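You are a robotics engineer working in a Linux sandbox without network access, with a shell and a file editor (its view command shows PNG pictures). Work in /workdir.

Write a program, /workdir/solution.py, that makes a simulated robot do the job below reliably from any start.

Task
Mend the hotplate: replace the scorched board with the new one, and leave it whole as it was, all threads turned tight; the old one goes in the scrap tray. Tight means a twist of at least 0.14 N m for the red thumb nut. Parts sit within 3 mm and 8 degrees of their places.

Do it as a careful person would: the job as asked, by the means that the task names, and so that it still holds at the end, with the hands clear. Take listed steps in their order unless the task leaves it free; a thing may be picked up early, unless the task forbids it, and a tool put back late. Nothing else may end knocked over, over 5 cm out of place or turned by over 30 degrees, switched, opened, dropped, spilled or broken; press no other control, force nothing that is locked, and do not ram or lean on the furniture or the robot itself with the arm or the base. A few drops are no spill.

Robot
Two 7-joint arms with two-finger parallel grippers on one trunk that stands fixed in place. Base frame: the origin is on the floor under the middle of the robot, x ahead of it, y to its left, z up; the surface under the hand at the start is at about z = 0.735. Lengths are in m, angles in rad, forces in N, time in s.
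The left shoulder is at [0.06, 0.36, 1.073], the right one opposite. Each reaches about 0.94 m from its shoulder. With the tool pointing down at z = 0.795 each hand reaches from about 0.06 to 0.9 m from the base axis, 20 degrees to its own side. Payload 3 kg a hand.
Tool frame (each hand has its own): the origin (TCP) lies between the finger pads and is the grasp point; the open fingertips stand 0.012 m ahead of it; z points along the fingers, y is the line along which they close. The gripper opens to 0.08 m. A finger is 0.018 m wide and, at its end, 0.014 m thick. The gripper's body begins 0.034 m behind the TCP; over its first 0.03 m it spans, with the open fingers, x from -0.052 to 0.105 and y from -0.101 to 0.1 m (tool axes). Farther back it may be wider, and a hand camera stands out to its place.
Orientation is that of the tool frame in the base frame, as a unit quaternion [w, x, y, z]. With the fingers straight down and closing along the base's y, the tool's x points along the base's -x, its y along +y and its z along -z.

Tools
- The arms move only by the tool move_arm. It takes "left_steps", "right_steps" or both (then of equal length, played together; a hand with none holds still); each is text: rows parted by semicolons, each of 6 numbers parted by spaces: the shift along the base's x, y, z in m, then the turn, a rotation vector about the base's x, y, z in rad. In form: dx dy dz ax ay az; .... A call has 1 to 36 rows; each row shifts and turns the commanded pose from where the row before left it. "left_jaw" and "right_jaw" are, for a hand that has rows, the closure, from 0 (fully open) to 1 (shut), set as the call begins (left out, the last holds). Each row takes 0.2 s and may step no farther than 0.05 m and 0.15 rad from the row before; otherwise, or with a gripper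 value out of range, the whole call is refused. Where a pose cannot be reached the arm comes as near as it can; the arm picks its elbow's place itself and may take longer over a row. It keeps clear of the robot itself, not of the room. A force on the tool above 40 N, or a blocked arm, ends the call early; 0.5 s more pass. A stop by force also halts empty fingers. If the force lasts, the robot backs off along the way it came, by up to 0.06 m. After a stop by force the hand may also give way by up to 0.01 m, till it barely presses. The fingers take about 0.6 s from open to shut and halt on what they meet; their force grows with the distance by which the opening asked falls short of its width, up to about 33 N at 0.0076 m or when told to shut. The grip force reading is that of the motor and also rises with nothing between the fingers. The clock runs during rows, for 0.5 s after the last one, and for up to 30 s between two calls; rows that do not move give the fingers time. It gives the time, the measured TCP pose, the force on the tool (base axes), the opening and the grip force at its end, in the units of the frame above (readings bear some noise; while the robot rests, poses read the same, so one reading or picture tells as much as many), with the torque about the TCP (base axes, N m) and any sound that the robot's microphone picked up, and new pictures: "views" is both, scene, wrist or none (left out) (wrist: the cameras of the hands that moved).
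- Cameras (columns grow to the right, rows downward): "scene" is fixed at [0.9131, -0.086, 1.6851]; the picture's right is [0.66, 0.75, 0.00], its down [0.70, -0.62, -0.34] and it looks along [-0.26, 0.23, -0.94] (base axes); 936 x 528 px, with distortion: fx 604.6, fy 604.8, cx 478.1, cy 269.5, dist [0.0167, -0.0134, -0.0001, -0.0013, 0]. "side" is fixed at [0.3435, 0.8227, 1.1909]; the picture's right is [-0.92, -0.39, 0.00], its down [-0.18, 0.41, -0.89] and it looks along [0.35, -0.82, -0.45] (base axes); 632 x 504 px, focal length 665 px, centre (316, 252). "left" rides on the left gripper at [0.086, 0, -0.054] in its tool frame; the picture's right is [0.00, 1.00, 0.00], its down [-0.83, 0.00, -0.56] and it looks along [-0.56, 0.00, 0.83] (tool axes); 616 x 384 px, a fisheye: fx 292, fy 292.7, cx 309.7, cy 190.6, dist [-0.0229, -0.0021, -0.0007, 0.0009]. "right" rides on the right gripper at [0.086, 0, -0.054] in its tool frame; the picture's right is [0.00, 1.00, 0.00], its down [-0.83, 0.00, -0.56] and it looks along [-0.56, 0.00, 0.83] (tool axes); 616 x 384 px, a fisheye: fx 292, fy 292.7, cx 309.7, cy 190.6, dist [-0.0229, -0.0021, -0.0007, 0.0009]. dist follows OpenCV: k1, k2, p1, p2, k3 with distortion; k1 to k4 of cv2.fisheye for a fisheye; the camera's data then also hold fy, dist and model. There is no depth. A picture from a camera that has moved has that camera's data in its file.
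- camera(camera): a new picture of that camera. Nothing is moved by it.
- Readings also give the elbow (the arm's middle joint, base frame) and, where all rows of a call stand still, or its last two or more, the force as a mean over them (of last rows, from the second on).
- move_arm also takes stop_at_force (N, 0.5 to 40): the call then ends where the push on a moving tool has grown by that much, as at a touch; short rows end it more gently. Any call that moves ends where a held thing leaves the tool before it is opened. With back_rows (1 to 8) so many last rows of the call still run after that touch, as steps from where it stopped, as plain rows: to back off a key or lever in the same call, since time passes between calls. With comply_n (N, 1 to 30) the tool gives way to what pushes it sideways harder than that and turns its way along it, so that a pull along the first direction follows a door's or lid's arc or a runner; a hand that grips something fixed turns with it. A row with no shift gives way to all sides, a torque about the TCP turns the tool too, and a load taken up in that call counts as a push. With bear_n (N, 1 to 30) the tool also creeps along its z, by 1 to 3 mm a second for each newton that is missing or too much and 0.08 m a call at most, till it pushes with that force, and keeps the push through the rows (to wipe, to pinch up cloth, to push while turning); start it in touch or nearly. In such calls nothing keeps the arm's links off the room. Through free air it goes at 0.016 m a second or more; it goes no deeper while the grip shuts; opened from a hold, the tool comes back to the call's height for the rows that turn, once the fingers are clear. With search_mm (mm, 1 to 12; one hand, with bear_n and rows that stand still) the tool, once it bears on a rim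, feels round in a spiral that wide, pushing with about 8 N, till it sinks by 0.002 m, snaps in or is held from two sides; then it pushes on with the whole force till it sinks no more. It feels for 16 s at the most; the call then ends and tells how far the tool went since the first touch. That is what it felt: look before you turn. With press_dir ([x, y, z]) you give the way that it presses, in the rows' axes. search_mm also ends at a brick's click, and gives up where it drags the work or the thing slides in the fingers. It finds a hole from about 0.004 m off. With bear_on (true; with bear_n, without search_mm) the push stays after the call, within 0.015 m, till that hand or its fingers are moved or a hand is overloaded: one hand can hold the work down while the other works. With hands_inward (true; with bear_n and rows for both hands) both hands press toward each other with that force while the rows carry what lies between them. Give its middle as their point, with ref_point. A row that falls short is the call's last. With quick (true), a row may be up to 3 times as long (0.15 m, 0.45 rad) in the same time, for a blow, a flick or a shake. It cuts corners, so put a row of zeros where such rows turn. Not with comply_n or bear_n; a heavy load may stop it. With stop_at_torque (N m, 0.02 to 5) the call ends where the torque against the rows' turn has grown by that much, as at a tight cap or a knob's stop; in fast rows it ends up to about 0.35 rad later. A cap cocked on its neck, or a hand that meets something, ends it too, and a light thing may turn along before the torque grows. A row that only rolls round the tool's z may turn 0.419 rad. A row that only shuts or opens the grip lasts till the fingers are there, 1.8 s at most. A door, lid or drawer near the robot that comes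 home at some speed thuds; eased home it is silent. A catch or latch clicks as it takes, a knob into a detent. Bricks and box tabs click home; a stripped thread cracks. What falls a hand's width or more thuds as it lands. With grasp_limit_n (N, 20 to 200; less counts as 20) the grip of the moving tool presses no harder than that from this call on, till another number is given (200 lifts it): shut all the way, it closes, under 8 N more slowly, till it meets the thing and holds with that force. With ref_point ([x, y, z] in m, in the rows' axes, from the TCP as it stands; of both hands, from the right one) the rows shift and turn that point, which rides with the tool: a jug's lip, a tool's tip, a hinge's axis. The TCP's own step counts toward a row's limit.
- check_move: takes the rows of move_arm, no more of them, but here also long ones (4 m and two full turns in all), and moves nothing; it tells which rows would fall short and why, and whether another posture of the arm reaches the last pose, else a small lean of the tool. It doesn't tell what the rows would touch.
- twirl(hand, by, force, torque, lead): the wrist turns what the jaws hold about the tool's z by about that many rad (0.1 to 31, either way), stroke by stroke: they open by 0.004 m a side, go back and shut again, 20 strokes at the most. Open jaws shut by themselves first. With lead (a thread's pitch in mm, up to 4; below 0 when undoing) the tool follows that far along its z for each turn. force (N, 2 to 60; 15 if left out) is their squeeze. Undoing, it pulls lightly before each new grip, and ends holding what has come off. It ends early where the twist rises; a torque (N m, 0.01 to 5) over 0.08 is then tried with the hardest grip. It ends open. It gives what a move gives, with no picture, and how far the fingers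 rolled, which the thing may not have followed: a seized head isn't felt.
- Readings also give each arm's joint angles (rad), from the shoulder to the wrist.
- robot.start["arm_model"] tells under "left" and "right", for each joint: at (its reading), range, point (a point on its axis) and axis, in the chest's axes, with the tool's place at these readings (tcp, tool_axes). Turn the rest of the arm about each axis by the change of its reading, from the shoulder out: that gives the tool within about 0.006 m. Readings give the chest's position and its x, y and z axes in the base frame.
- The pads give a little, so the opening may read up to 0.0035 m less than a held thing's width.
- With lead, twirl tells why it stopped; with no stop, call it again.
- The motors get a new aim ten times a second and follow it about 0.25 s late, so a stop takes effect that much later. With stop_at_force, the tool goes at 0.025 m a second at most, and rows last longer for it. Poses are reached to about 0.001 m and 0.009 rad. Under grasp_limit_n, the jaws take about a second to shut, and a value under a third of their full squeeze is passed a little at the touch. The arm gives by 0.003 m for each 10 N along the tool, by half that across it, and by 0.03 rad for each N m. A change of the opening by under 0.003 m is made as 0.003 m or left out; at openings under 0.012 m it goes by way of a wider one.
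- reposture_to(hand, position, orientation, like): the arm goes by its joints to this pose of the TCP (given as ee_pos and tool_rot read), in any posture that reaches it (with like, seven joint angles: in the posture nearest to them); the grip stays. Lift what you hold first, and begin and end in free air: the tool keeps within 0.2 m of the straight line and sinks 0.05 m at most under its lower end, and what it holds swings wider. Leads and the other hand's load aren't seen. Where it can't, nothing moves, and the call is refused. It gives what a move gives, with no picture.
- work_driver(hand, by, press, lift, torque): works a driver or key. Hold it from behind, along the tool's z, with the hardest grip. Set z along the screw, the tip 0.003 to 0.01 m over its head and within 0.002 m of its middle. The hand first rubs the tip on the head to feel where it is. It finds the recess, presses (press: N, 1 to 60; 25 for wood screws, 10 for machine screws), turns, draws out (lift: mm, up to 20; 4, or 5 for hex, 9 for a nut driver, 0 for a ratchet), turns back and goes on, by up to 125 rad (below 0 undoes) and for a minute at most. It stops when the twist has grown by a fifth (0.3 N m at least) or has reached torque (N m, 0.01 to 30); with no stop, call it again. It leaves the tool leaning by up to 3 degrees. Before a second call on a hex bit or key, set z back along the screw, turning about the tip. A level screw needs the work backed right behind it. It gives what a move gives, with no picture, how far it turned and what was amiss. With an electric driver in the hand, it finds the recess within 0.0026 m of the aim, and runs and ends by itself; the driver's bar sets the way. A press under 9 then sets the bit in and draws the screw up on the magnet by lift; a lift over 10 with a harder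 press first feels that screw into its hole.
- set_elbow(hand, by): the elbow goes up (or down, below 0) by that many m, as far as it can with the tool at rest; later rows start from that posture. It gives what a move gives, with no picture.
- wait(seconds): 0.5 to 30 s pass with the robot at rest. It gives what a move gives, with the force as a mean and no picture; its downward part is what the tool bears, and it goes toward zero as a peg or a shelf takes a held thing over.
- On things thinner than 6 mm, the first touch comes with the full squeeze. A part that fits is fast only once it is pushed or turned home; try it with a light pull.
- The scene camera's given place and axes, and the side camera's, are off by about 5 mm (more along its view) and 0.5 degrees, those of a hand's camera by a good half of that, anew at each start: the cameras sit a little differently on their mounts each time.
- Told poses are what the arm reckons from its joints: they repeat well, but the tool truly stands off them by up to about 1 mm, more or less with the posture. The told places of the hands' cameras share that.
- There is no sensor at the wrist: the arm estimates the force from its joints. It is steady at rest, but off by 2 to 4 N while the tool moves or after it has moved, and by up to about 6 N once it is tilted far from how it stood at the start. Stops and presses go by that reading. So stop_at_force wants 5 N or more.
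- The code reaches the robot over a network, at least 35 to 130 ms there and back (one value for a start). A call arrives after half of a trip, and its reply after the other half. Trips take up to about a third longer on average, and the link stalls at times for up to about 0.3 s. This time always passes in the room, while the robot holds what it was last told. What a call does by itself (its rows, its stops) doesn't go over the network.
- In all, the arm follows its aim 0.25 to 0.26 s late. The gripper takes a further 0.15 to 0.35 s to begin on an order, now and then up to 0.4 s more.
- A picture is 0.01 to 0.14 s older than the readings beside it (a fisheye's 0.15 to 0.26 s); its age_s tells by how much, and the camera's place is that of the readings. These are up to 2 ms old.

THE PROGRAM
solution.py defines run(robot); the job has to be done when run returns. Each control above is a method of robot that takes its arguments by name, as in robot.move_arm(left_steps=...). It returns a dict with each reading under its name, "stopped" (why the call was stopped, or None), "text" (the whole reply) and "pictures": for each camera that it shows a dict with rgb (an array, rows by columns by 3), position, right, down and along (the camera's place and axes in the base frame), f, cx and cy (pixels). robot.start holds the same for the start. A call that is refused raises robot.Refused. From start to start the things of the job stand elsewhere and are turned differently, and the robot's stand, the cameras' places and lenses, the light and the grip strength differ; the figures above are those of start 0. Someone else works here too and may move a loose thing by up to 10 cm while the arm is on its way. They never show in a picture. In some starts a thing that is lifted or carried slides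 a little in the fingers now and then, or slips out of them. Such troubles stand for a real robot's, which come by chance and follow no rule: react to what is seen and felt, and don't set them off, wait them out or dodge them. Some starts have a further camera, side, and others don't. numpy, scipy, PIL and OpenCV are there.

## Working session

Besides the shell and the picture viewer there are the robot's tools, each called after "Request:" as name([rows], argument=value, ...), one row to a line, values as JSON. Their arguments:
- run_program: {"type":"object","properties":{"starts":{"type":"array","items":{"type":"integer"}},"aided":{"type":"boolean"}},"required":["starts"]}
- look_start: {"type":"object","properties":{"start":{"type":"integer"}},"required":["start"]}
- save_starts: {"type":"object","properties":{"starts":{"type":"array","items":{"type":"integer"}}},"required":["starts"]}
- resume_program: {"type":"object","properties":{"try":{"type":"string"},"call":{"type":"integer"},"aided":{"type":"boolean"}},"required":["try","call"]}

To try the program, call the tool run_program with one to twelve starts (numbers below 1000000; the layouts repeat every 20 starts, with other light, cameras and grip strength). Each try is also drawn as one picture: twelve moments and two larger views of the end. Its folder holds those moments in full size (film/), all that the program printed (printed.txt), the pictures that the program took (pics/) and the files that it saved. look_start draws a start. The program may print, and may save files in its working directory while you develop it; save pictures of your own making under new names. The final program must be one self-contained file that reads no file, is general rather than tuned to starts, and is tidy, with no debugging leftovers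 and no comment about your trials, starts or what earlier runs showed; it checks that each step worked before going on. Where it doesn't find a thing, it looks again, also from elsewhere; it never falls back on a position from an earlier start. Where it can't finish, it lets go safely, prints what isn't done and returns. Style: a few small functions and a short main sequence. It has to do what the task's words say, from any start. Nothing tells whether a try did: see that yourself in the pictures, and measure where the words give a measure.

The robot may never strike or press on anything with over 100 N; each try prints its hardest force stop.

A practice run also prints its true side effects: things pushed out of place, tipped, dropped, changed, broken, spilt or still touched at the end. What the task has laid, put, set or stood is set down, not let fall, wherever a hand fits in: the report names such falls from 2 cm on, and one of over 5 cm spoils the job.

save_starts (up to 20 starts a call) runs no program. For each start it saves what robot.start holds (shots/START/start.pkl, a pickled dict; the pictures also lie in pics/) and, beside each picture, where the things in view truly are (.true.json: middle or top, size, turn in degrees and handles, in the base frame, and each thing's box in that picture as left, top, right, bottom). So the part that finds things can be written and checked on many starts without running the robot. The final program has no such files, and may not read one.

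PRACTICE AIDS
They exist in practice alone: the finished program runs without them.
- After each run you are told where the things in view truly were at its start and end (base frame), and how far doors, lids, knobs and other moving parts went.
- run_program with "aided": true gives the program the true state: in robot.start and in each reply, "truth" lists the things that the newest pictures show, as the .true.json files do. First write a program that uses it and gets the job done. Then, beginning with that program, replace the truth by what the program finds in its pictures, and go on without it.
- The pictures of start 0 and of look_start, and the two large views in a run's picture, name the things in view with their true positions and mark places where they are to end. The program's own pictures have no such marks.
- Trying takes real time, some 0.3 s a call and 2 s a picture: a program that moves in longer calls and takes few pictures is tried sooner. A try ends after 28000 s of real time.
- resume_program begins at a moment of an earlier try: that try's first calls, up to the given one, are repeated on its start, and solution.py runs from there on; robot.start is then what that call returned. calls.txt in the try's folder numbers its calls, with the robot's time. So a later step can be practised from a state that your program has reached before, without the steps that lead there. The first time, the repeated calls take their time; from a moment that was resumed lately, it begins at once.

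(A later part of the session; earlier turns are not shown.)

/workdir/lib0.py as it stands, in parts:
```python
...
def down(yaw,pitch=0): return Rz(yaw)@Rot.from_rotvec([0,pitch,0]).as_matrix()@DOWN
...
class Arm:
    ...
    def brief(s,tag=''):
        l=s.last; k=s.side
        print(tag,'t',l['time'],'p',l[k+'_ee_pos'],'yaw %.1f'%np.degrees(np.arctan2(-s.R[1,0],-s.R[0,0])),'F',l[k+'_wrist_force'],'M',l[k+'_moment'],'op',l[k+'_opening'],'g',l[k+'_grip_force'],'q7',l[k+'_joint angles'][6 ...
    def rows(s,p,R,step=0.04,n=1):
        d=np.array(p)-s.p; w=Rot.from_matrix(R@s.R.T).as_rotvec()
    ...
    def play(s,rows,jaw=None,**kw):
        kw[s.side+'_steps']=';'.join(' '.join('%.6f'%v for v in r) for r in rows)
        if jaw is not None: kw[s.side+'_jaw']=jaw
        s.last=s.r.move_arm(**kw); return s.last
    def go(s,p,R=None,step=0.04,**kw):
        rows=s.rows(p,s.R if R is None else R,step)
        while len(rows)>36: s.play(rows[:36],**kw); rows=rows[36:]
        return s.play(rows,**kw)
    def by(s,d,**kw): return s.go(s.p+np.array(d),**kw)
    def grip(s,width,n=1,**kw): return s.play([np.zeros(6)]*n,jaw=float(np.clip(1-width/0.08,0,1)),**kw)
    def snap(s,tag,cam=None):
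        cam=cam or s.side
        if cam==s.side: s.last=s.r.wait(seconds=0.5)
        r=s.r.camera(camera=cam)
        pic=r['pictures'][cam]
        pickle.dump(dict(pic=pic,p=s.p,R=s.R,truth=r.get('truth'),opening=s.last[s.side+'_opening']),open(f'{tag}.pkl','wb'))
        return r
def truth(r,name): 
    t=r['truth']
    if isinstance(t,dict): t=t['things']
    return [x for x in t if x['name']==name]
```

```bash
cd /workdir; ls runs/002_start1 runs/002_start1/pics; cut -c1-420 runs/002_start1/printed.txt | head -30; cat runs/002_start1/calls.txt | cut -c1-150 | head -8; python3 -c "
import pickle,cv2,numpy as np
ims=[pickle.load(open(f'runs/002_start1/{t}.pkl','rb'))['pic']['rgb'][:,:,::-1] for t in ['v0','v1','v2','v3','v4','nb0']]
cv2.imwrite('dev/a.png',np.vstack([np.hstack(ims[i:i+2]) for i in (0,2,4)]))
"
```

```text
runs/002_start1:
calls.txt
film
film.png
nb0.pkl
pics
printed.txt
solution.py
v0.pkl
v1.pkl
v2.pkl
v3.pkl
v4.pkl

runs/002_start1/pics:
000_left.json
000_left.png
000_right.json
000_right.png
000_scene.json
000_scene.png
000_side.json
000_side.png
003_left.json
003_left.png
007_left.json
007_left.png
011_left.json
011_left.png
014_left.json
014_left.png
018_left.json
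018_left.png
023_left.json
023_left.png
<class 'list'> ['Refused', 'start']
[0.6   0.116 0.88 ] t 2.0 p [0.6002, 0.1158, 0.8803] yaw -6.1 F [-0.3, 1.0, 0.8] M [-0.09, 0.05, 0.02] op 0.0801 g 0.1 q7 0.401 | None | ["left joints allow a turn about the tool's z of: [4.538, -2.443]"]
[0.6   0.116 0.86 ] t 5.0 p [0.6001, 0.1168, 0.8599] yaw 46.1 F [0.0, -0.3, 0.9] M [0.11, 0.08, 0.05] op 0.0801 g 0.1 q7 1.241 | None | ["left joints allow a turn about the tool's z of: [5.411, -1.396]"]
[0.6   0.116 0.86 ] t 9.3 p [0.5999, 0.1158, 0.8598] yaw -57.6 F [0.1, -0.2, 0.9] M [0.07, 0.1, 0.0] op 0.0801 g 0.1 q7 -0.421 | None | ["left joints allow a turn about the tool's z of: [3.665, -3.316]"]
[0.6   0.116 0.86 ] t 12.3 p [0.6001, 0.1158, 0.8608] yaw -109.6 F [-0.7, -0.6, 1.5] M [0.05, 0.0, -0.04] op 0.0801 g 0.0 q7 -1.244 | None | ["left joints allow a turn about the tool's z of: [2.793, -4.189]"]
[0.54713805 0.09139077 0.9       ] t 16.8 p [0.5466, 0.0904, 0.9] yaw -5.5 F [-1.4, 0.4, -0.2] M [0.12, -0.05, -0.04] op 0.0801 g 0.0 q7 0.361 | None | ["left joints allow a turn about the tool's z of: [4.538, -1.92]"]
dict_keys(['stopped', 'text', 'taken', 'truth', 'pictures'])
taken
{'stopped': None, 'text': 'left hand would fall short: row 1 (row 1: the arm is stretched; short by 0.072 m and 0.0 rad; no clear posture reaches the last pose from here)', 'left hand would fall short': 'row 1 (row 1: the arm is stretched; short by 0.072 m and 0.0 rad; no clear posture reaches the last pose from here)', 'truth': [{'name': 'hotplate', 'centre': [0.597, 0.086, 0.766], 'size': [0.26, 0.18, 0.062], 'yaw'
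1 2.0 s move_arm
2 3.0 s wait
3 3.1 s camera
4 5.0 s move_arm
5 6.1 s wait
6 6.1 s camera
7 9.3 s move_arm
8 10.3 s wait
```

View /workdir/dev/a.png

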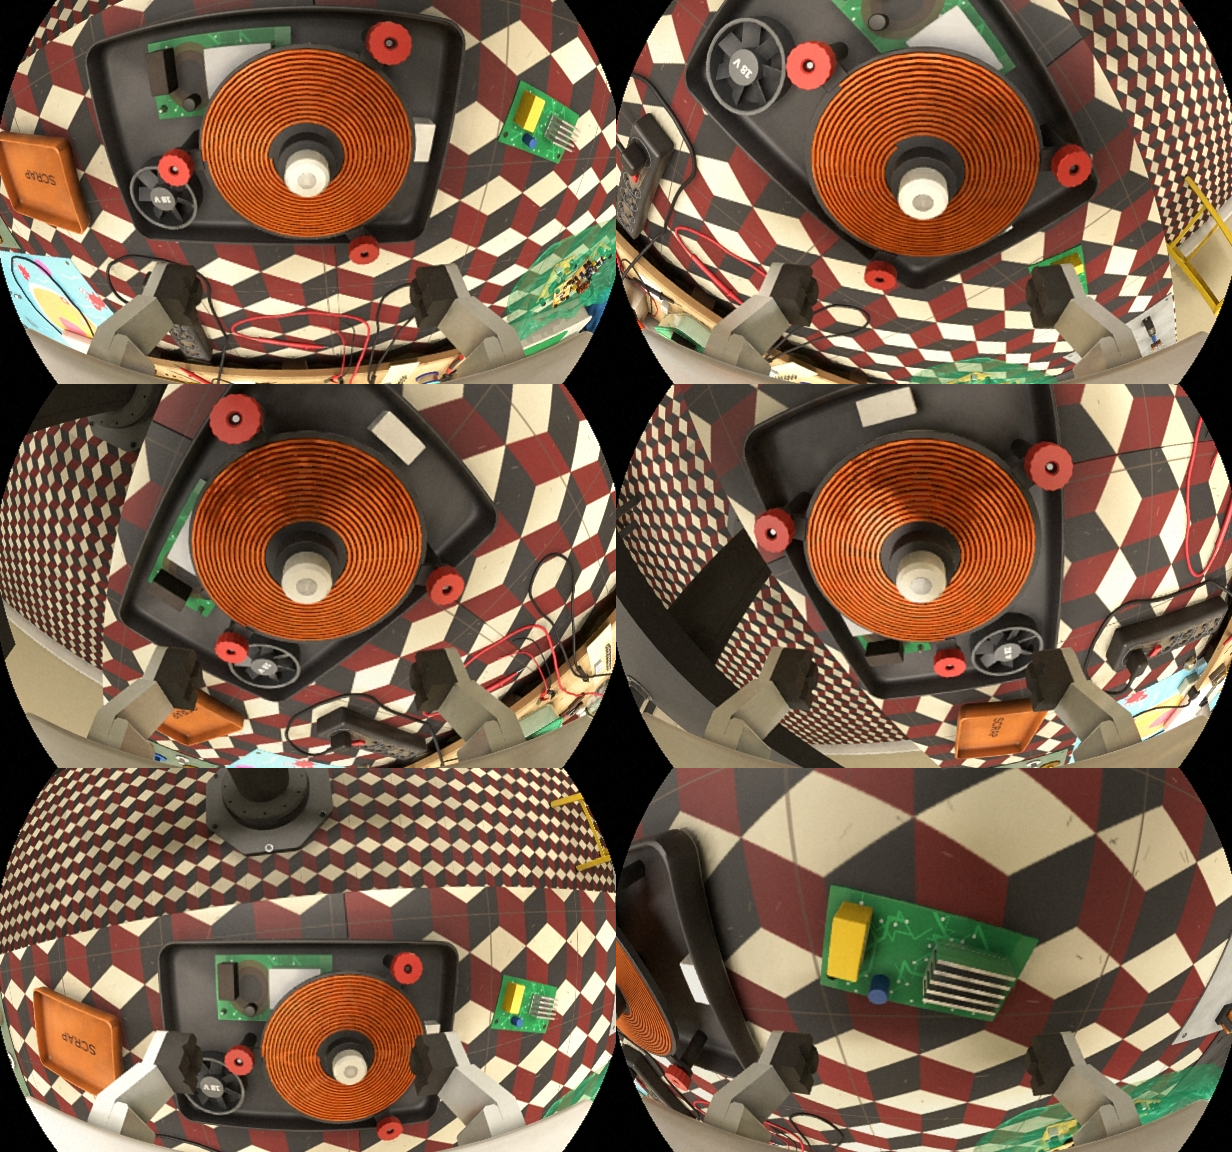

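```bash
cd /workdir; cat > solution.py <<'E'
import sys; sys.path.insert(0,'/workdir')
from lib0 import *
def show(r,*names):
    for n in names:
        for t in truth(r,n): print('   ',n,t['centre'],t['yaw'],t['tilt'],t['foot_top_z'])
def run(robot):
    A=Arm(robot,'left')
    h=truth(robot.start,'hotplate')[0]; c=np.array(h['centre']); yaw=np.radians(h['yaw']+90)
    nuts=[np.array(t['centre']) for t in truth(robot.start,'red thumb nut')]
    n=nuts[2]
    A.go(np.r_[n[:2],0.83],down(yaw),jaw=0.55); A.go(np.r_[n[:2],0.81]); A.snap('n0')
    A.go(np.r_[n[:2],0.7925],stop_at_force=8); A.brief('at nut'); A.snap('n1')
    for i in range(8):
        A.last=robot.twirl(hand='left',by=-6.28,force=30,lead=-1.0); A.brief('twirl')
        r=A.snap(f'n2_{i}'); show(r,'red thumb nut')
        if A.last['left_opening']<0.024: break
    A.by([0,0,0.02],stop_at_force=8); A.brief('up'); r=A.snap('n3'); show(r,'red thumb nut')
E
```

```text
(no output)
```

Request:
run_program(starts=[1], aided=true)

```text
start 1: the program ran to its end; ended at 242 s after 31 calls; force stops 0; side effects: ic nut is still touched; picture: runs/003_start1/film.png
truly, at the start (base frame, m): hotplate middle [0.597, 0.086, 0.766], turned -96.0 degrees; new board middle [0.603, 0.334, 0.745], turned -106.0 degrees; air duct middle [0.544, 0.081, 0.756], turned -96.0 degrees; heating coil middle [0.599, 0.105, 0.78], turned -96.0 degrees; heat sensor middle [0.6, 0.116, 0.796], turned -96.0 degrees; red thumb nut middle [0.592, 0.034, 0.784], turned -96.0 degrees; red thumb nut middle [0.675, 0.15, 0.784], turned -96.0 degrees; red thumb nut middle [0.533, 0.164, 0.784], turned -96.0 degrees; scorched board middle [0.546, 0.061, 0.753], turned -96.0 degrees; scrap top [0.597, -0.194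, 0.739], turned -107.0 degrees; scrap tray middle [0.597, -0.194, 0.746], turned -107.0 degrees; soldering gun plug middle [0.768, -0.075, 0.773], turned -99.0 degrees; power strip switch middle [0.799, -0.08, 0.765], turned to 12.0 degrees (shut -12.0, open 12.0); timer knob middle [0.565, -0.426, 0.747], turned -90.0 degrees; white gear middle [0.645, -0.425, 0.745], turned -90.0 degrees; soldering gun cord middle [0.829, -0.071, 0.758]
truly, at the end (base frame, m): hotplate middle [0.596, 0.088, 0.766], turned -96.0 degrees; new board middle [0.603, 0.334, 0.745], turned -106.0 degrees; air duct middle [0.544, 0.083, 0.756], turned -96.0 degrees; heating coil middle [0.598, 0.106, 0.78], turned -96.0 degrees; heat sensor middle [0.599, 0.117, 0.796], turned -96.0 degrees; red thumb nut middle [0.591, 0.036, 0.784], turned -96.0 degrees; red thumb nut middle [0.674, 0.151, 0.784], turned -96.0 degrees; red thumb nut middle [0.532, 0.166, 0.814], turned 21.0 degrees; scorched board middle [0.545, 0.063, 0.753], turned -96.0 degrees; scrap top [0.597, -0.194, 0.739], turned -107.0 degrees; scrap tray middle [0.597, -0.194, 0.746], turned -107.0 degrees; soldering gun plug middle [0.768, -0.075, 0.773], turned -99.0 degrees; power strip switch middle [0.799, -0.08, 0.765], turned to 12.0 degrees (shut -12.0, open 12.0); timer knob middle [0.565, -0.426, 0.747], turned -90.0 degrees; soldering gun cord middle [0.829, -0.071, 0.758]; red clip lead middle [0.917, 0.128, 0.75]
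truly, parts that move: power strip switch turns from -12 (shut) to 12 (open) degrees: 12 at the start, 12 to 12 on the way, 12 at the end
3, 0.7946] yaw -6.2 F [-0.5, 0.0, 0.2] M [0.16, -0.12, -0.08] op 0.0342 g 0.1 q7 0.293 | None | ['fingers rolled: -6.283', 'strokes: 4']
    red thumb nut [0.591, 0.035, 0.784] -96.0 0 [0.778, 0.79]
    red thumb nut [0.675, 0.15, 0.784] -96.0 0 [0.778, 0.79]
    red thumb nut [0.534, 0.165, 0.786] -96.0 0 [0.78, 0.792]
twirl t 117.1 p [0.5327, 0.1655, 0.796] yaw -5.6 F [0.3, -0.2, 0.7] M [0.13, -0.02, 0.03] op 0.0342 g 0.1 q7 0.304 | None | ['fingers rolled: -6.283', 'strokes: 4']
    red thumb nut [0.591, 0.035, 0.784] -96.0 0 [0.778, 0.79]
    red thumb nut [0.674, 0.15, 0.784] -96.0 0 [0.778, 0.79]
    red thumb nut [0.533, 0.165, 0.786] -96.0 0 [0.78, 0.792]
twirl t 154.3 p [0.5329, 0.1658, 0.7974] yaw -5.4 F [0.2, -0.3, 0.7] M [0.12, 0.08, 0.01] op 0.0342 g 0.0 q7 0.284 | None | ['fingers rolled: -6.283', 'strokes: 4']
    red thumb nut [0.591, 0.036, 0.784] -96.0 0 [0.778, 0.79]
    red thumb nut [0.674, 0.15, 0.784] -96.0 0 [0.778, 0.79]
    red thumb nut [0.533, 0.165, 0.787] -96.0 0 [0.781, 0.793]
twirl t 191.5 p [0.5332, 0.1659, 0.7983] yaw -5.2 F [-0.2, 1.2, 1.1] M [-0.06, -0.08, 0.07] op 0.0342 g 0.1 q7 0.297 | None | ['fingers rolled: -6.283', 'strokes: 4']
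    red thumb nut [0.591, 0.036, 0.784] -96.0 0 [0.778, 0.79]
    red thumb nut [0.675, 0.15, 0.784] -96.0 0 [0.778, 0.79]
    red thumb nut [0.533, 0.166, 0.788] -97.0 0 [0.782, 0.794]
twirl t 229.1 p [0.5325, 0.1663, 0.7998] yaw -5.2 F [-1.0, 0.6, -0.4] M [-0.09, 0.03, 0.01] op 0.0342 g 0.0 q7 0.293 | None | ['fingers rolled: -6.283', 'strokes: 4']
    red thumb nut [0.591, 0.036, 0.784] -96.0 0 [0.778, 0.79]
    red thumb nut [0.674, 0.151, 0.784] -96.0 0 [0.778, 0.79]
    red thumb nut [0.533, 0.166, 0.789] -99.0 0 [0.783, 0.795]
twirl t 238.6 p [0.5328, 0.1665, 0.8053] yaw 114.9 F [0.4, -0.5, -0.3] M [0.05, 0.12, 0.0] op 0.0211 g 25.4 q7 2.039 | it has come off its thread and is still held | ['fingers rolled: -2.094', 'strokes: 2']
    red thumb nut [0.591, 0.036, 0.784] -96.0 0 [0.778, 0.79]
    red thumb nut [0.674, 0.151, 0.784] -96.0 0 [0.778, 0.79]
    red thumb nut [0.533, 0.166, 0.794] 21.0 1 [0.788, 0.801]
up t 241.0 p [0.5326, 0.1668, 0.8243] yaw 114.8 F [0.2, 0.4, -1.2] M [-0.01, 0.0, -0.03] op 0.0209 g 44.6 q7 2.037 | None | ["left joints allow a turn about the tool's z of: [6.283, -0.349]"]
    red thumb nut [0.591, 0.036, 0.784] -96.0 0 [0.778, 0.79]
    red thumb nut [0.674, 0.151, 0.784] -96.0 0 [0.778, 0.79]
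    red thumb nut [0.532, 0.166, 0.814] 21.0 1 [0.808, 0.82]
```

```bash
cd /workdir; grep -v "red thumb" runs/003_start1/printed.txt | cut -c1-300 | head -4; cat > dev/mont.py <<'E'
import pickle,cv2,numpy as np,sys
# usage: mont.py run cols crop(l,t,r,b|-) scale tags...
run,cols,crop,sc=sys.argv[1],int(sys.argv[2]),sys.argv[3],float(sys.argv[4])
import glob
run=glob.glob(f'/workdir/runs/{run}*')[0]
ims=[]
for t in sys.argv[5:]:
    if t.endswith('.png'): im=cv2.imread(f'{run}/{t}')
    else: im=pickle.load(open(f'{run}/{t}.pkl','rb'))['pic']['rgb'][:,:,::-1]
    if crop!='-':
        l,tp,r,b=map(int,crop.split(',')); im=im[tp:b,l:r]
    im=cv2.resize(im,None,fx=sc,fy=sc,interpolation=cv2.INTER_CUBIC if sc>=1 else cv2.INTER_AREA)
    cv2.putText(im,t,(3,14),0,0.5,(0,255,255),1); ims.append(im)
H=max(i.shape[0] for i in ims); W=max(i.shape[1] for i in ims)
ims=[cv2.copyMakeBorder(i,0,H-i.shape[0],0,W-i.shape[1],0) for i in ims]
while len(ims)%cols: ims.append(np.zeros_like(ims[0]))
cv2.imwrite('/workdir/dev/a.png',np.vstack([np.hstack(ims[i:i+cols]) for i in range(0,len(ims),cols)]))
E
python3 dev/mont.py 003 2 200,190,420,384 2.5 n0 n1 n2_5 n3
```

```text
at nut t 5.2 p [0.5337, 0.1646, 0.7926] yaw -6.1 F [-0.3, 0.1, 1.2] M [0.05, 0.0, 0.1] op 0.0366 g 0.0 q7 0.401 | None | ["left joints allow a turn about the tool's z of: [4.712, -2.443]"]
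twirl t 42.4 p [0.5326, 0.1648, 0.7936] yaw -6.2 F [-0.6, -0.3, -0.1] M [-0.02, 0.02, 0.02] op 0.0342 g 0.1 q7 0.305 | None | ['fingers rolled: -6.283', 'strokes: 4']
twirl t 79.7 p [0.5335, 0.1653, 0.7946] yaw -6.2 F [-0.5, 0.0, 0.2] M [0.16, -0.12, -0.08] op 0.0342 g 0.1 q7 0.293 | None | ['fingers rolled: -6.283', 'strokes: 4']
twirl t 117.1 p [0.5327, 0.1655, 0.796] yaw -5.6 F [0.3, -0.2, 0.7] M [0.13, -0.02, 0.03] op 0.0342 g 0.1 q7 0.304 | None | ['fingers rolled: -6.283', 'strokes: 4']
```

View /workdir/dev/a.png

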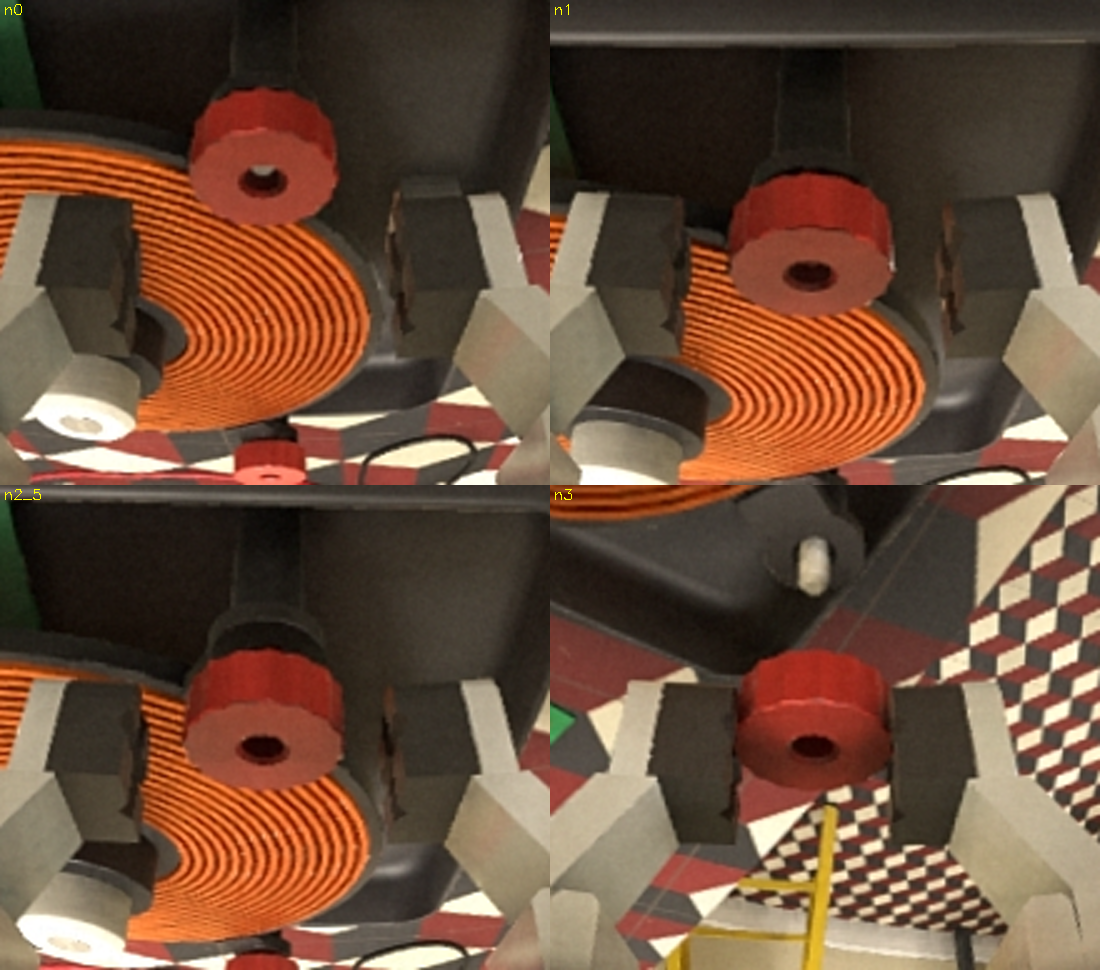

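```bash
cd /workdir; cat > dev/geo.py <<'E'
import numpy as np, cv2, pickle, json
def project(pic,P):
    P=np.asarray(P,float); d=P-pic['position']
    x,y,z=d@pic['right'],d@pic['down'],d@pic['along']
    k=pic.get('dist'); 
    if pic.get('model')=='fisheye':
        r=np.hypot(x,y)+1e-12; t=np.arctan2(r,z); s=t*(1+k[0]*t**2+k[1]*t**4+k[2]*t**6+k[3]*t**8)/r
        u,v=x*s,y*s
    else:
        u,v=x/z,y/z
        if k is not None:
            r2=u*u+v*v; g=1+k[0]*r2+k[1]*r2**2+k[4]*r2**3
            u,v=u*g+2*k[2]*u*v+k[3]*(r2+2*u*u),v*g+k[2]*(r2+2*v*v)+2*k[3]*u*v
    return np.stack([pic['f']*u+pic['cx'],pic.get('fy',pic['f'])*v+pic['cy']],-1)
def top(pic,x0,x1,y0,y1,z,res):
    X,Y=np.meshgrid(np.arange(x1,x0,-res),np.arange(y1,y0,-res),indexing='ij')
    uv=project(pic,np.stack([X,Y,0*X+z],-1)).astype(np.float32)
    return cv2.remap(pic['rgb'],uv[...,0],uv[...,1],cv2.INTER_CUBIC)
def start(s): return pickle.load(open(f'/workdir/shots/{s}/start.pkl','rb'))
def things(s):
    out={}
    import glob
    for f in sorted(glob.glob(f'/workdir/shots/{s}/pics/*.true.json')):
        T=json.load(open(f))['things']
        for n in set(t['name'] for t in T):
            l=[t for t in T if t['name']==n]
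            if len(l)>len(out.get(n,[])): out[n]=l
    return out
def grid(ims,cols,fn='/workdir/dev/a.png',rgb=True):
    ims=list(ims)
    H=max(i.shape[0] for i in ims); W=max(i.shape[1] for i in ims)
    ims=[cv2.copyMakeBorder(i if i.ndim==3 else cv2.cvtColor(i,8),0,H-i.shape[0],0,W-i.shape[1],0) for i in ims]
    while len(ims)%cols: ims.append(np.zeros_like(ims[0]))
    g=np.vstack([np.hstack(ims[i:i+cols]) for i in range(0,len(ims),cols)])
    cv2.imwrite(fn,g[:,:,::-1] if rgb else g)
E
cd dev; python3 -c "
from geo import *
ims=[]
for s in range(20):
    d=start(s); im=top(d['pictures']['scene'],0.35,1.05,-0.4,0.7,0.735,0.003).copy()
    cv2.putText(im,str(s),(3,20),0,0.7,(0,255,255),2); ims.append(im)
    T=things(s); print(s,T['hotplate'][0]['centre'][:2],[(k[:9],v[0]['centre'][:2]) for k,v in T.items() if k in('timer knob','black box capacitor')], d['arm_model']['left']['point'][0])
grid(ims,4)
"
```

```text
0 [0.765, 0.15] [('timer kno', [0.665, -0.426])] [0.06, 0.36, 0.0]
1 [0.597, 0.086] [('timer kno', [0.565, -0.426])] [0.06, 0.36, 0.0]
2 [0.675, 0.167] [('timer kno', [0.615, -0.376])] [0.06, 0.36, 0.0]
3 [0.655, 0.046] [('black box', [0.585, 0.57])] [0.06, 0.36, 0.0]
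4 [0.585, 0.212] [('black box', [0.485, 0.72]), ('timer kno', [0.515, -0.326])] [0.06, 0.36, 0.0]
5 [0.674, 0.166] [('black box', [0.535, 0.62])] [0.06, 0.36, 0.0]
6 [0.636, 0.13] [('timer kno', [0.615, -0.376])] [0.06, 0.36, 0.0]
7 [0.656, 0.129] [('black box', [0.585, 0.62]), ('timer kno', [0.615, -0.426])] [0.06, 0.36, 0.0]
8 [0.593, 0.151] [('black box', [0.535, 0.62])] [0.06, 0.36, 0.0]
9 [0.607, 0.149] [] [0.06, 0.36, 0.0]
10 [0.559, 0.154] [('timer kno', [0.515, -0.376])] [0.06, 0.36, 0.0]
11 [0.582, 0.119] [('black box', [0.485, 0.62])] [0.06, 0.36, 0.0]
12 [0.597, 0.019] [('timer kno', [0.565, -0.526])] [0.06, 0.36, 0.0]
13 [0.702, -0.016] [('black box', [0.635, 0.52]), ('timer kno', [0.665, -0.526])] [0.06, 0.36, 0.0]
14 [0.746, 0.247] [('timer kno', [0.665, -0.326])] [0.06, 0.36, 0.0]
15 [0.775, 0.182] [('black box', [0.685, 0.67]), ('timer kno', [0.715, -0.376])] [0.06, 0.36, 0.0]
16 [0.763, 0.105] [('black box', [0.685, 0.62])] [0.06, 0.36, 0.0]
17 [0.633, 0.112] [('black box', [0.535, 0.62]), ('timer kno', [0.565, -0.426])] [0.06, 0.36, 0.0]
18 [0.618, 0.026] [('timer kno', [0.565, -0.476])] [0.06, 0.36, 0.0]
19 [0.632, 0.183] [('timer kno', [0.615, -0.326])] [0.06, 0.36, 0.0]
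```

View /workdir/dev/a.png

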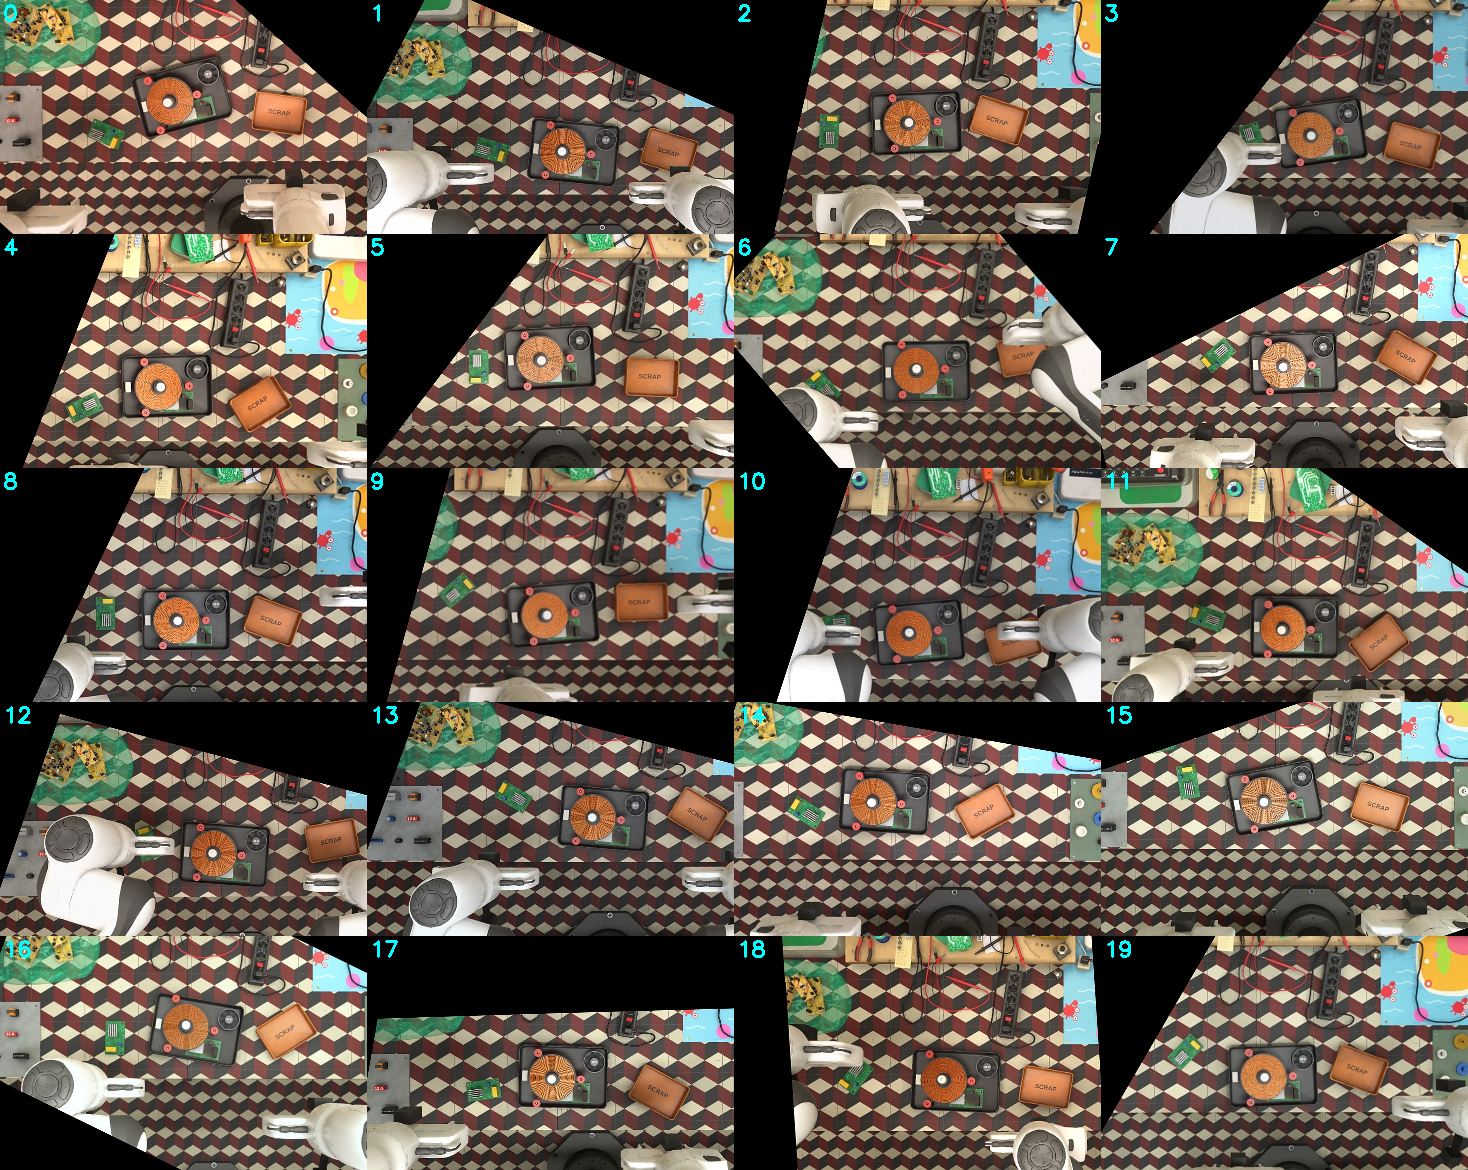

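```bash
cd /workdir; cat >> lib0.py <<'E'
def show(r,*names):
    for n in names:
        for t in truth(r,n): print('   ',n,t['centre'],t['yaw'],t['tilt'],t['foot_top_z'])
def where(robot,name):
    r=robot.camera(camera='scene'); return truth(r,name)
E
cat > solution.py <<'E'
import sys,time; sys.path.insert(0,'/workdir')
from lib0 import *
def run(robot):
    A=Arm(robot,'left')
    h=truth(robot.start,'hotplate')[0]; c=np.array(h['centre']); yaw=np.radians(h['yaw']+90)
    spots=[(0.52,0.26),(0.52,0.34),(0.52,0.42)]
    for k in range(3):
        r=A.snap('tmp')
        n=[np.array(t['centre']) for t in truth(r,'red thumb nut') if t['centre'][2]>0.77][-1]
        A.go(np.r_[n[:2],0.83],down(yaw),jaw=0.55)
        A.go(np.r_[n[:2],0.7925],stop_at_force=8)
        t0=time.time()
        for i in range(3):
            A.last=robot.twirl(hand='left',by=-31,force=30,lead=-0.8); A.brief('twirl')
            if A.last['left_opening']<0.024: break
        print('real',time.time()-t0)
        A.by([0,0,0.03]); 
        A.go(np.r_[spots[k],0.83],down(yaw)); A.go(np.r_[spots[k],0.76]); A.by([0,0,-0.015],stop_at_force=5,step=0.002); A.brief('set')
        A.grip(0.036,2); A.by([0,0,0.12])
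    s=np.array(truth(A.snap('tmp'),'heat sensor')[0]['centre'])
    A.go(np.r_[s[:2],0.86],down(yaw),jaw=0.4); r=A.snap('c0'); show(r,'heat sensor','heating coil','red thumb nut')
E
```

```text
(no output)
```

Request:
run_program(starts=[1], aided=true)

```text
start 1: the program ran to its end; ended at 598 s after 44 calls; force stops 0; side effects: none; picture: runs/004_start1/film.png
truly, at the start (base frame, m): hotplate middle [0.597, 0.086, 0.766], turned -96.0 degrees; new board middle [0.603, 0.334, 0.745], turned -106.0 degrees; air duct middle [0.544, 0.081, 0.756], turned -96.0 degrees; heating coil middle [0.599, 0.105, 0.78], turned -96.0 degrees; heat sensor middle [0.6, 0.116, 0.796], turned -96.0 degrees; red thumb nut middle [0.592, 0.034, 0.784], turned -96.0 degrees; red thumb nut middle [0.675, 0.15, 0.784], turned -96.0 degrees; red thumb nut middle [0.533, 0.164, 0.784], turned -96.0 degrees; scorched board middle [0.546, 0.061, 0.753], turned -96.0 degrees; scrap top [0.597, -0.194, 0.739], turned -107.0 degrees; scrap tray middle [0.597, -0.194, 0.746], turned -107.0 degrees; soldering gun plug middle [0.768, -0.075, 0.773], turned -99.0 degrees; power strip switch middle [0.799, -0.08, 0.765], turned to 12.0 degrees (shut -12.0, open 12.0); timer knob middle [0.565, -0.426, 0.747], turned -90.0 degrees; white gear middle [0.645, -0.425, 0.745], turned -90.0 degrees; soldering gun cord middle [0.829, -0.071, 0.758]
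truly, at the end (base frame, m): hotplate middle [0.598, 0.088, 0.766], turned -95.0 degrees; new board middle [0.603, 0.334, 0.745], turned -106.0 degrees; air duct middle [0.545, 0.083, 0.756], turned -95.0 degrees; heating coil middle [0.599, 0.106, 0.78], turned -95.0 degrees; heat sensor middle [0.601, 0.118, 0.796], turned -95.0 degrees; red thumb nut middle [0.52, 0.421, 0.741], turned -100.0 degrees; red thumb nut middle [0.52, 0.339, 0.741], turned -102.0 degrees; red thumb nut middle [0.52, 0.259, 0.741], turned -102.0 degrees; scorched board middle [0.547, 0.063, 0.753], turned -95.0 degrees; scrap top [0.597, -0.194, 0.739], turned -107.0 degrees; soldering gun plug middle [0.768, -0.075, 0.773], turned -99.0 degrees; scrap tray middle [0.597, -0.194, 0.746], turned -107.0 degrees; power strip switch middle [0.799, -0.08, 0.765], turned to 12.0 degrees (shut -12.0, open 12.0); soldering gun cord middle [0.829, -0.071, 0.758]; red clip lead middle [0.917, 0.128, 0.75]; black clip lead middle [0.919, 0.142, 0.752]
truly, parts that move: power strip switch turns from -12 (shut) to 12 (open) degrees: 12 at the start, 12 to 12 on the way, 12 at the end
347309589386
set t 194.8 p [0.5199, 0.2597, 0.753] yaw -5.8 F [0.0, 0.8, 0.8] M [-0.03, 0.11, -0.06] op 0.0206 g 44.2 q7 -0.185 | stopped in row 6 (left hand): the force on the tool changed by as much as was asked; the commanded pose now lies on the row's line, as far along as the tool got | ["left joints allow a turn about the tool's z of: [4.538, -2.793]"]
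twirl t 267.8 p [0.675, 0.1506, 0.7959] yaw 114.4 F [-0.7, -0.6, 0.4] M [0.02, -0.07, 0.05] op 0.0342 g 0.0 q7 2.035 | None | ['fingers rolled: -14.661', 'strokes: 6']
twirl t 342.3 p [0.6743, 0.1513, 0.7986] yaw 104.7 F [0.4, -0.4, -0.3] M [0.04, 0.1, 0.01] op 0.0342 g 0.1 q7 1.925 | None | ['fingers rolled: -15.533', 'strokes: 6']
twirl t 387.0 p [0.6738, 0.1526, 0.8056] yaw 105.0 F [-0.2, 0.5, 0.3] M [-0.08, 0.01, 0.01] op 0.0207 g 25.8 q7 1.937 | it has come off its thread and is still held | ['fingers rolled: -9.425', 'strokes: 4']
real 295.40149426460266
set t 394.3 p [0.5197, 0.3395, 0.753] yaw -5.6 F [0.0, 0.7, 0.9] M [0.0, 0.09, 0.05] op 0.0206 g 43.4 q7 -0.12 | stopped in row 6 (left hand): the force on the tool changed by as much as was asked; the commanded pose now lies on the row's line, as far along as the tool got | ["left joints allow a turn about the tool's z of: [4.363, -2.967]"]
twirl t 464.9 p [0.592, 0.0359, 0.7952] yaw 84.6 F [-0.4, 0.8, -0.3] M [-0.16, 0.04, -0.01] op 0.0342 g 0.0 q7 1.847 | None | ['fingers rolled: -14.137', 'strokes: 6']
twirl t 538.7 p [0.5931, 0.0365, 0.7976] yaw 85.5 F [-0.5, -0.1, -0.3] M [-0.03, -0.03, -0.06] op 0.0342 g 0.0 q7 1.869 | None | ['fingers rolled: -15.708', 'strokes: 6']
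twirl t 583.1 p [0.593, 0.0364, 0.8038] yaw 75.8 F [-0.1, 0.3, -0.2] M [-0.04, -0.09, 0.02] op 0.0211 g 26.2 q7 1.728 | it has come off its thread and is still held | ['fingers rolled: -9.25', 'strokes: 4']
real 205.48543405532837
set t 591.6 p [0.52, 0.421, 0.7505] yaw -5.6 F [-0.6, 1.3, 0.9] M [-0.13, -0.12, 0.07] op 0.0209 g 43.6 q7 -0.305 | stopped in row 7 (left hand): the force on the tool changed by as much as was asked; the commanded pose now lies on the row's line, as far along as the tool got | ["left joints allow a turn about the tool's z of: [4.189, -3.142]"]
    heat sensor [0.601, 0.118, 0.796] -95.0 0 [0.789, 0.802]
    heating coil [0.599, 0.106, 0.78] -95.0 0 [0.771, 0.789]
    red thumb nut [0.52, 0.421, 0.741] -100.0 0 [0.735, 0.747]
    red thumb nut [0.52, 0.339, 0.741] -102.0 0 [0.735, 0.747]
    red thumb nut [0.52, 0.259, 0.741] -102.0 0 [0.735, 0.747]
```

```bash
cd /workdir; cut -c1-330 runs/004*/printed.txt; tail -2 runs/004*/calls.txt
```

```text
twirl t 69.0 p [0.5339, 0.1662, 0.7954] yaw 115.2 F [-1.0, 0.2, 0.9] M [0.0, -0.02, -0.05] op 0.0342 g 0.2 q7 2.07 | None | ['fingers rolled: -14.661', 'strokes: 6']
twirl t 142.7 p [0.5343, 0.1673, 0.7989] yaw 115.8 F [-0.1, -0.5, 1.2] M [0.04, 0.09, 0.0] op 0.0342 g 0.1 q7 2.073 | None | ['fingers rolled: -15.708', 'strokes: 6']
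twirl t 186.9 p [0.5338, 0.1676, 0.8058] yaw 116.1 F [-0.4, 0.7, 0.4] M [-0.12, -0.05, 0.0] op 0.0207 g 25.6 q7 2.025 | it has come off its thread and is still held | ['fingers rolled: -9.425', 'strokes: 4']
real 306.347309589386
set t 194.8 p [0.5199, 0.2597, 0.753] yaw -5.8 F [0.0, 0.8, 0.8] M [-0.03, 0.11, -0.06] op 0.0206 g 44.2 q7 -0.185 | stopped in row 6 (left hand): the force on the tool changed by as much as was asked; the commanded pose now lies on the row's line, as far along as the tool got | ["left joints allow a turn about the tool's z of: 
twirl t 267.8 p [0.675, 0.1506, 0.7959] yaw 114.4 F [-0.7, -0.6, 0.4] M [0.02, -0.07, 0.05] op 0.0342 g 0.0 q7 2.035 | None | ['fingers rolled: -14.661', 'strokes: 6']
twirl t 342.3 p [0.6743, 0.1513, 0.7986] yaw 104.7 F [0.4, -0.4, -0.3] M [0.04, 0.1, 0.01] op 0.0342 g 0.1 q7 1.925 | None | ['fingers rolled: -15.533', 'strokes: 6']
twirl t 387.0 p [0.6738, 0.1526, 0.8056] yaw 105.0 F [-0.2, 0.5, 0.3] M [-0.08, 0.01, 0.01] op 0.0207 g 25.8 q7 1.937 | it has come off its thread and is still held | ['fingers rolled: -9.425', 'strokes: 4']
real 295.40149426460266
set t 394.3 p [0.5197, 0.3395, 0.753] yaw -5.6 F [0.0, 0.7, 0.9] M [0.0, 0.09, 0.05] op 0.0206 g 43.4 q7 -0.12 | stopped in row 6 (left hand): the force on the tool changed by as much as was asked; the commanded pose now lies on the row's line, as far along as the tool got | ["left joints allow a turn about the tool's z of: [4.3
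twirl t 464.9 p [0.592, 0.0359, 0.7952] yaw 84.6 F [-0.4, 0.8, -0.3] M [-0.16, 0.04, -0.01] op 0.0342 g 0.0 q7 1.847 | None | ['fingers rolled: -14.137', 'strokes: 6']
twirl t 538.7 p [0.5931, 0.0365, 0.7976] yaw 85.5 F [-0.5, -0.1, -0.3] M [-0.03, -0.03, -0.06] op 0.0342 g 0.0 q7 1.869 | None | ['fingers rolled: -15.708', 'strokes: 6']
twirl t 583.1 p [0.593, 0.0364, 0.8038] yaw 75.8 F [-0.1, 0.3, -0.2] M [-0.04, -0.09, 0.02] op 0.0211 g 26.2 q7 1.728 | it has come off its thread and is still held | ['fingers rolled: -9.25', 'strokes: 4']
real 205.48543405532837
set t 591.6 p [0.52, 0.421, 0.7505] yaw -5.6 F [-0.6, 1.3, 0.9] M [-0.13, -0.12, 0.07] op 0.0209 g 43.6 q7 -0.305 | stopped in row 7 (left hand): the force on the tool changed by as much as was asked; the commanded pose now lies on the row's line, as far along as the tool got | ["left joints allow a turn about the tool's z of: [
    heat sensor [0.601, 0.118, 0.796] -95.0 0 [0.789, 0.802]
    heating coil [0.599, 0.106, 0.78] -95.0 0 [0.771, 0.789]
    red thumb nut [0.52, 0.421, 0.741] -100.0 0 [0.735, 0.747]
    red thumb nut [0.52, 0.339, 0.741] -102.0 0 [0.735, 0.747]
    red thumb nut [0.52, 0.259, 0.741] -102.0 0 [0.735, 0.747]
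43 598.4 s wait
44 598.4 s camera
```

```bash
cd /workdir; python3 - <<'E'
import re
s=open('lib0.py').read()
s=s.replace("""[x for x in l['text'].split('\\n') if not x.startswith(('left_','right_','time','chest','stopped'))]""","""[x for x in l['text'].split('\\n') if not x.startswith(('left_','right_','time','chest','stopped','left joints','right joints'))]""").replace("'|',l['stopped']","'|',str(l['stopped'])[:90]")
open('lib0.py','w').write(s)
E
cat >> lib0.py <<'E'
def q7(A): return A.last[A.side+'_joint angles'][6]
def roll(A,ang,jaw=None,lead_rows=0,dz=0,**kw):
    n=int(np.ceil(abs(ang)/0.41))
    rows=[np.zeros(6)]*lead_rows+[np.array([0,0,dz/n,0,0,ang/n])]*n
    return A.play(rows,jaw=jaw,**kw)
E
cat > solution.py <<'E'
import sys,time; sys.path.insert(0,'/workdir')
from lib0 import *
def run(robot):
    A=Arm(robot,'left')
    t0=time.time()
    h=truth(robot.start,'hotplate')[0]; c=np.array(h['centre']); yaw=np.radians(h['yaw']+90)
    spots=[(0.52,0.26),(0.52,0.34),(0.52,0.42)]
    for k in range(3):
        r=A.snap('tmp')
        n=[np.array(t['centre']) for t in truth(r,'red thumb nut') if t['centre'][2]>0.77][-1]
        A.go(np.r_[n[:2],0.83],down(yaw),jaw=0.55)
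        roll(A,-3.35-q7(A)); A.brief('wound')
        tgt=np.r_[n[:2],0.7925]
        A.go(tgt); 
        if k==0:
            for i in range(4): print('err',np.round((A.p-tgt)*1000,1)); A.go(tgt)
        for i in range(8):
            try: roll(A,5.3,jaw=1,lead_rows=4,dz=0.00067 if k==0 else 0)
            except robot.Refused as e: print('refused',e); roll(A,5.3,jaw=1,lead_rows=4)
            if k==0 or i==7: A.brief('fwd'); print(A.last['left_joint angles'])
            if i<7:
                roll(A,-5.3,jaw=0.6,lead_rows=3); 
                if k==0: A.brief('back')
                if k: A.by([0,0,0.00067])
            if i==3 and k==1:
                A.grip(0); A.brief('pre')
                for j in range(3): A.play([np.array([0,0,0.001,0,0,0]),np.zeros(6),np.zeros(6),np.zeros(6)]); A.brief('pull')
                show(A.snap('tmp'),'hotplate')
                A.play([np.array([0,0,-0.003,0,0,0])])
        A.by([0,0,0.03],stop_at_force=6); A.brief('lift'); show(A.snap('tmp'),'red thumb nut','hotplate')
        A.go(np.r_[spots[k],0.83],down(yaw)); A.go(np.r_[spots[k],0.76]); A.by([0,0,-0.015],stop_at_force=5,step=0.002); A.brief('set')
        A.grip(0.036,2); A.by([0,0,0.12])
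    s=np.array(truth(A.snap('tmp'),'heat sensor')[0]['centre'])
    A.go(np.r_[s[:2],0.86],down(yaw),jaw=0.4); r=A.snap('c0'); show(r,'heat sensor','heating coil','red thumb nut')
    print('real',time.time()-t0)
    print('.\n'*400)
E
```

```text
(no output)
```

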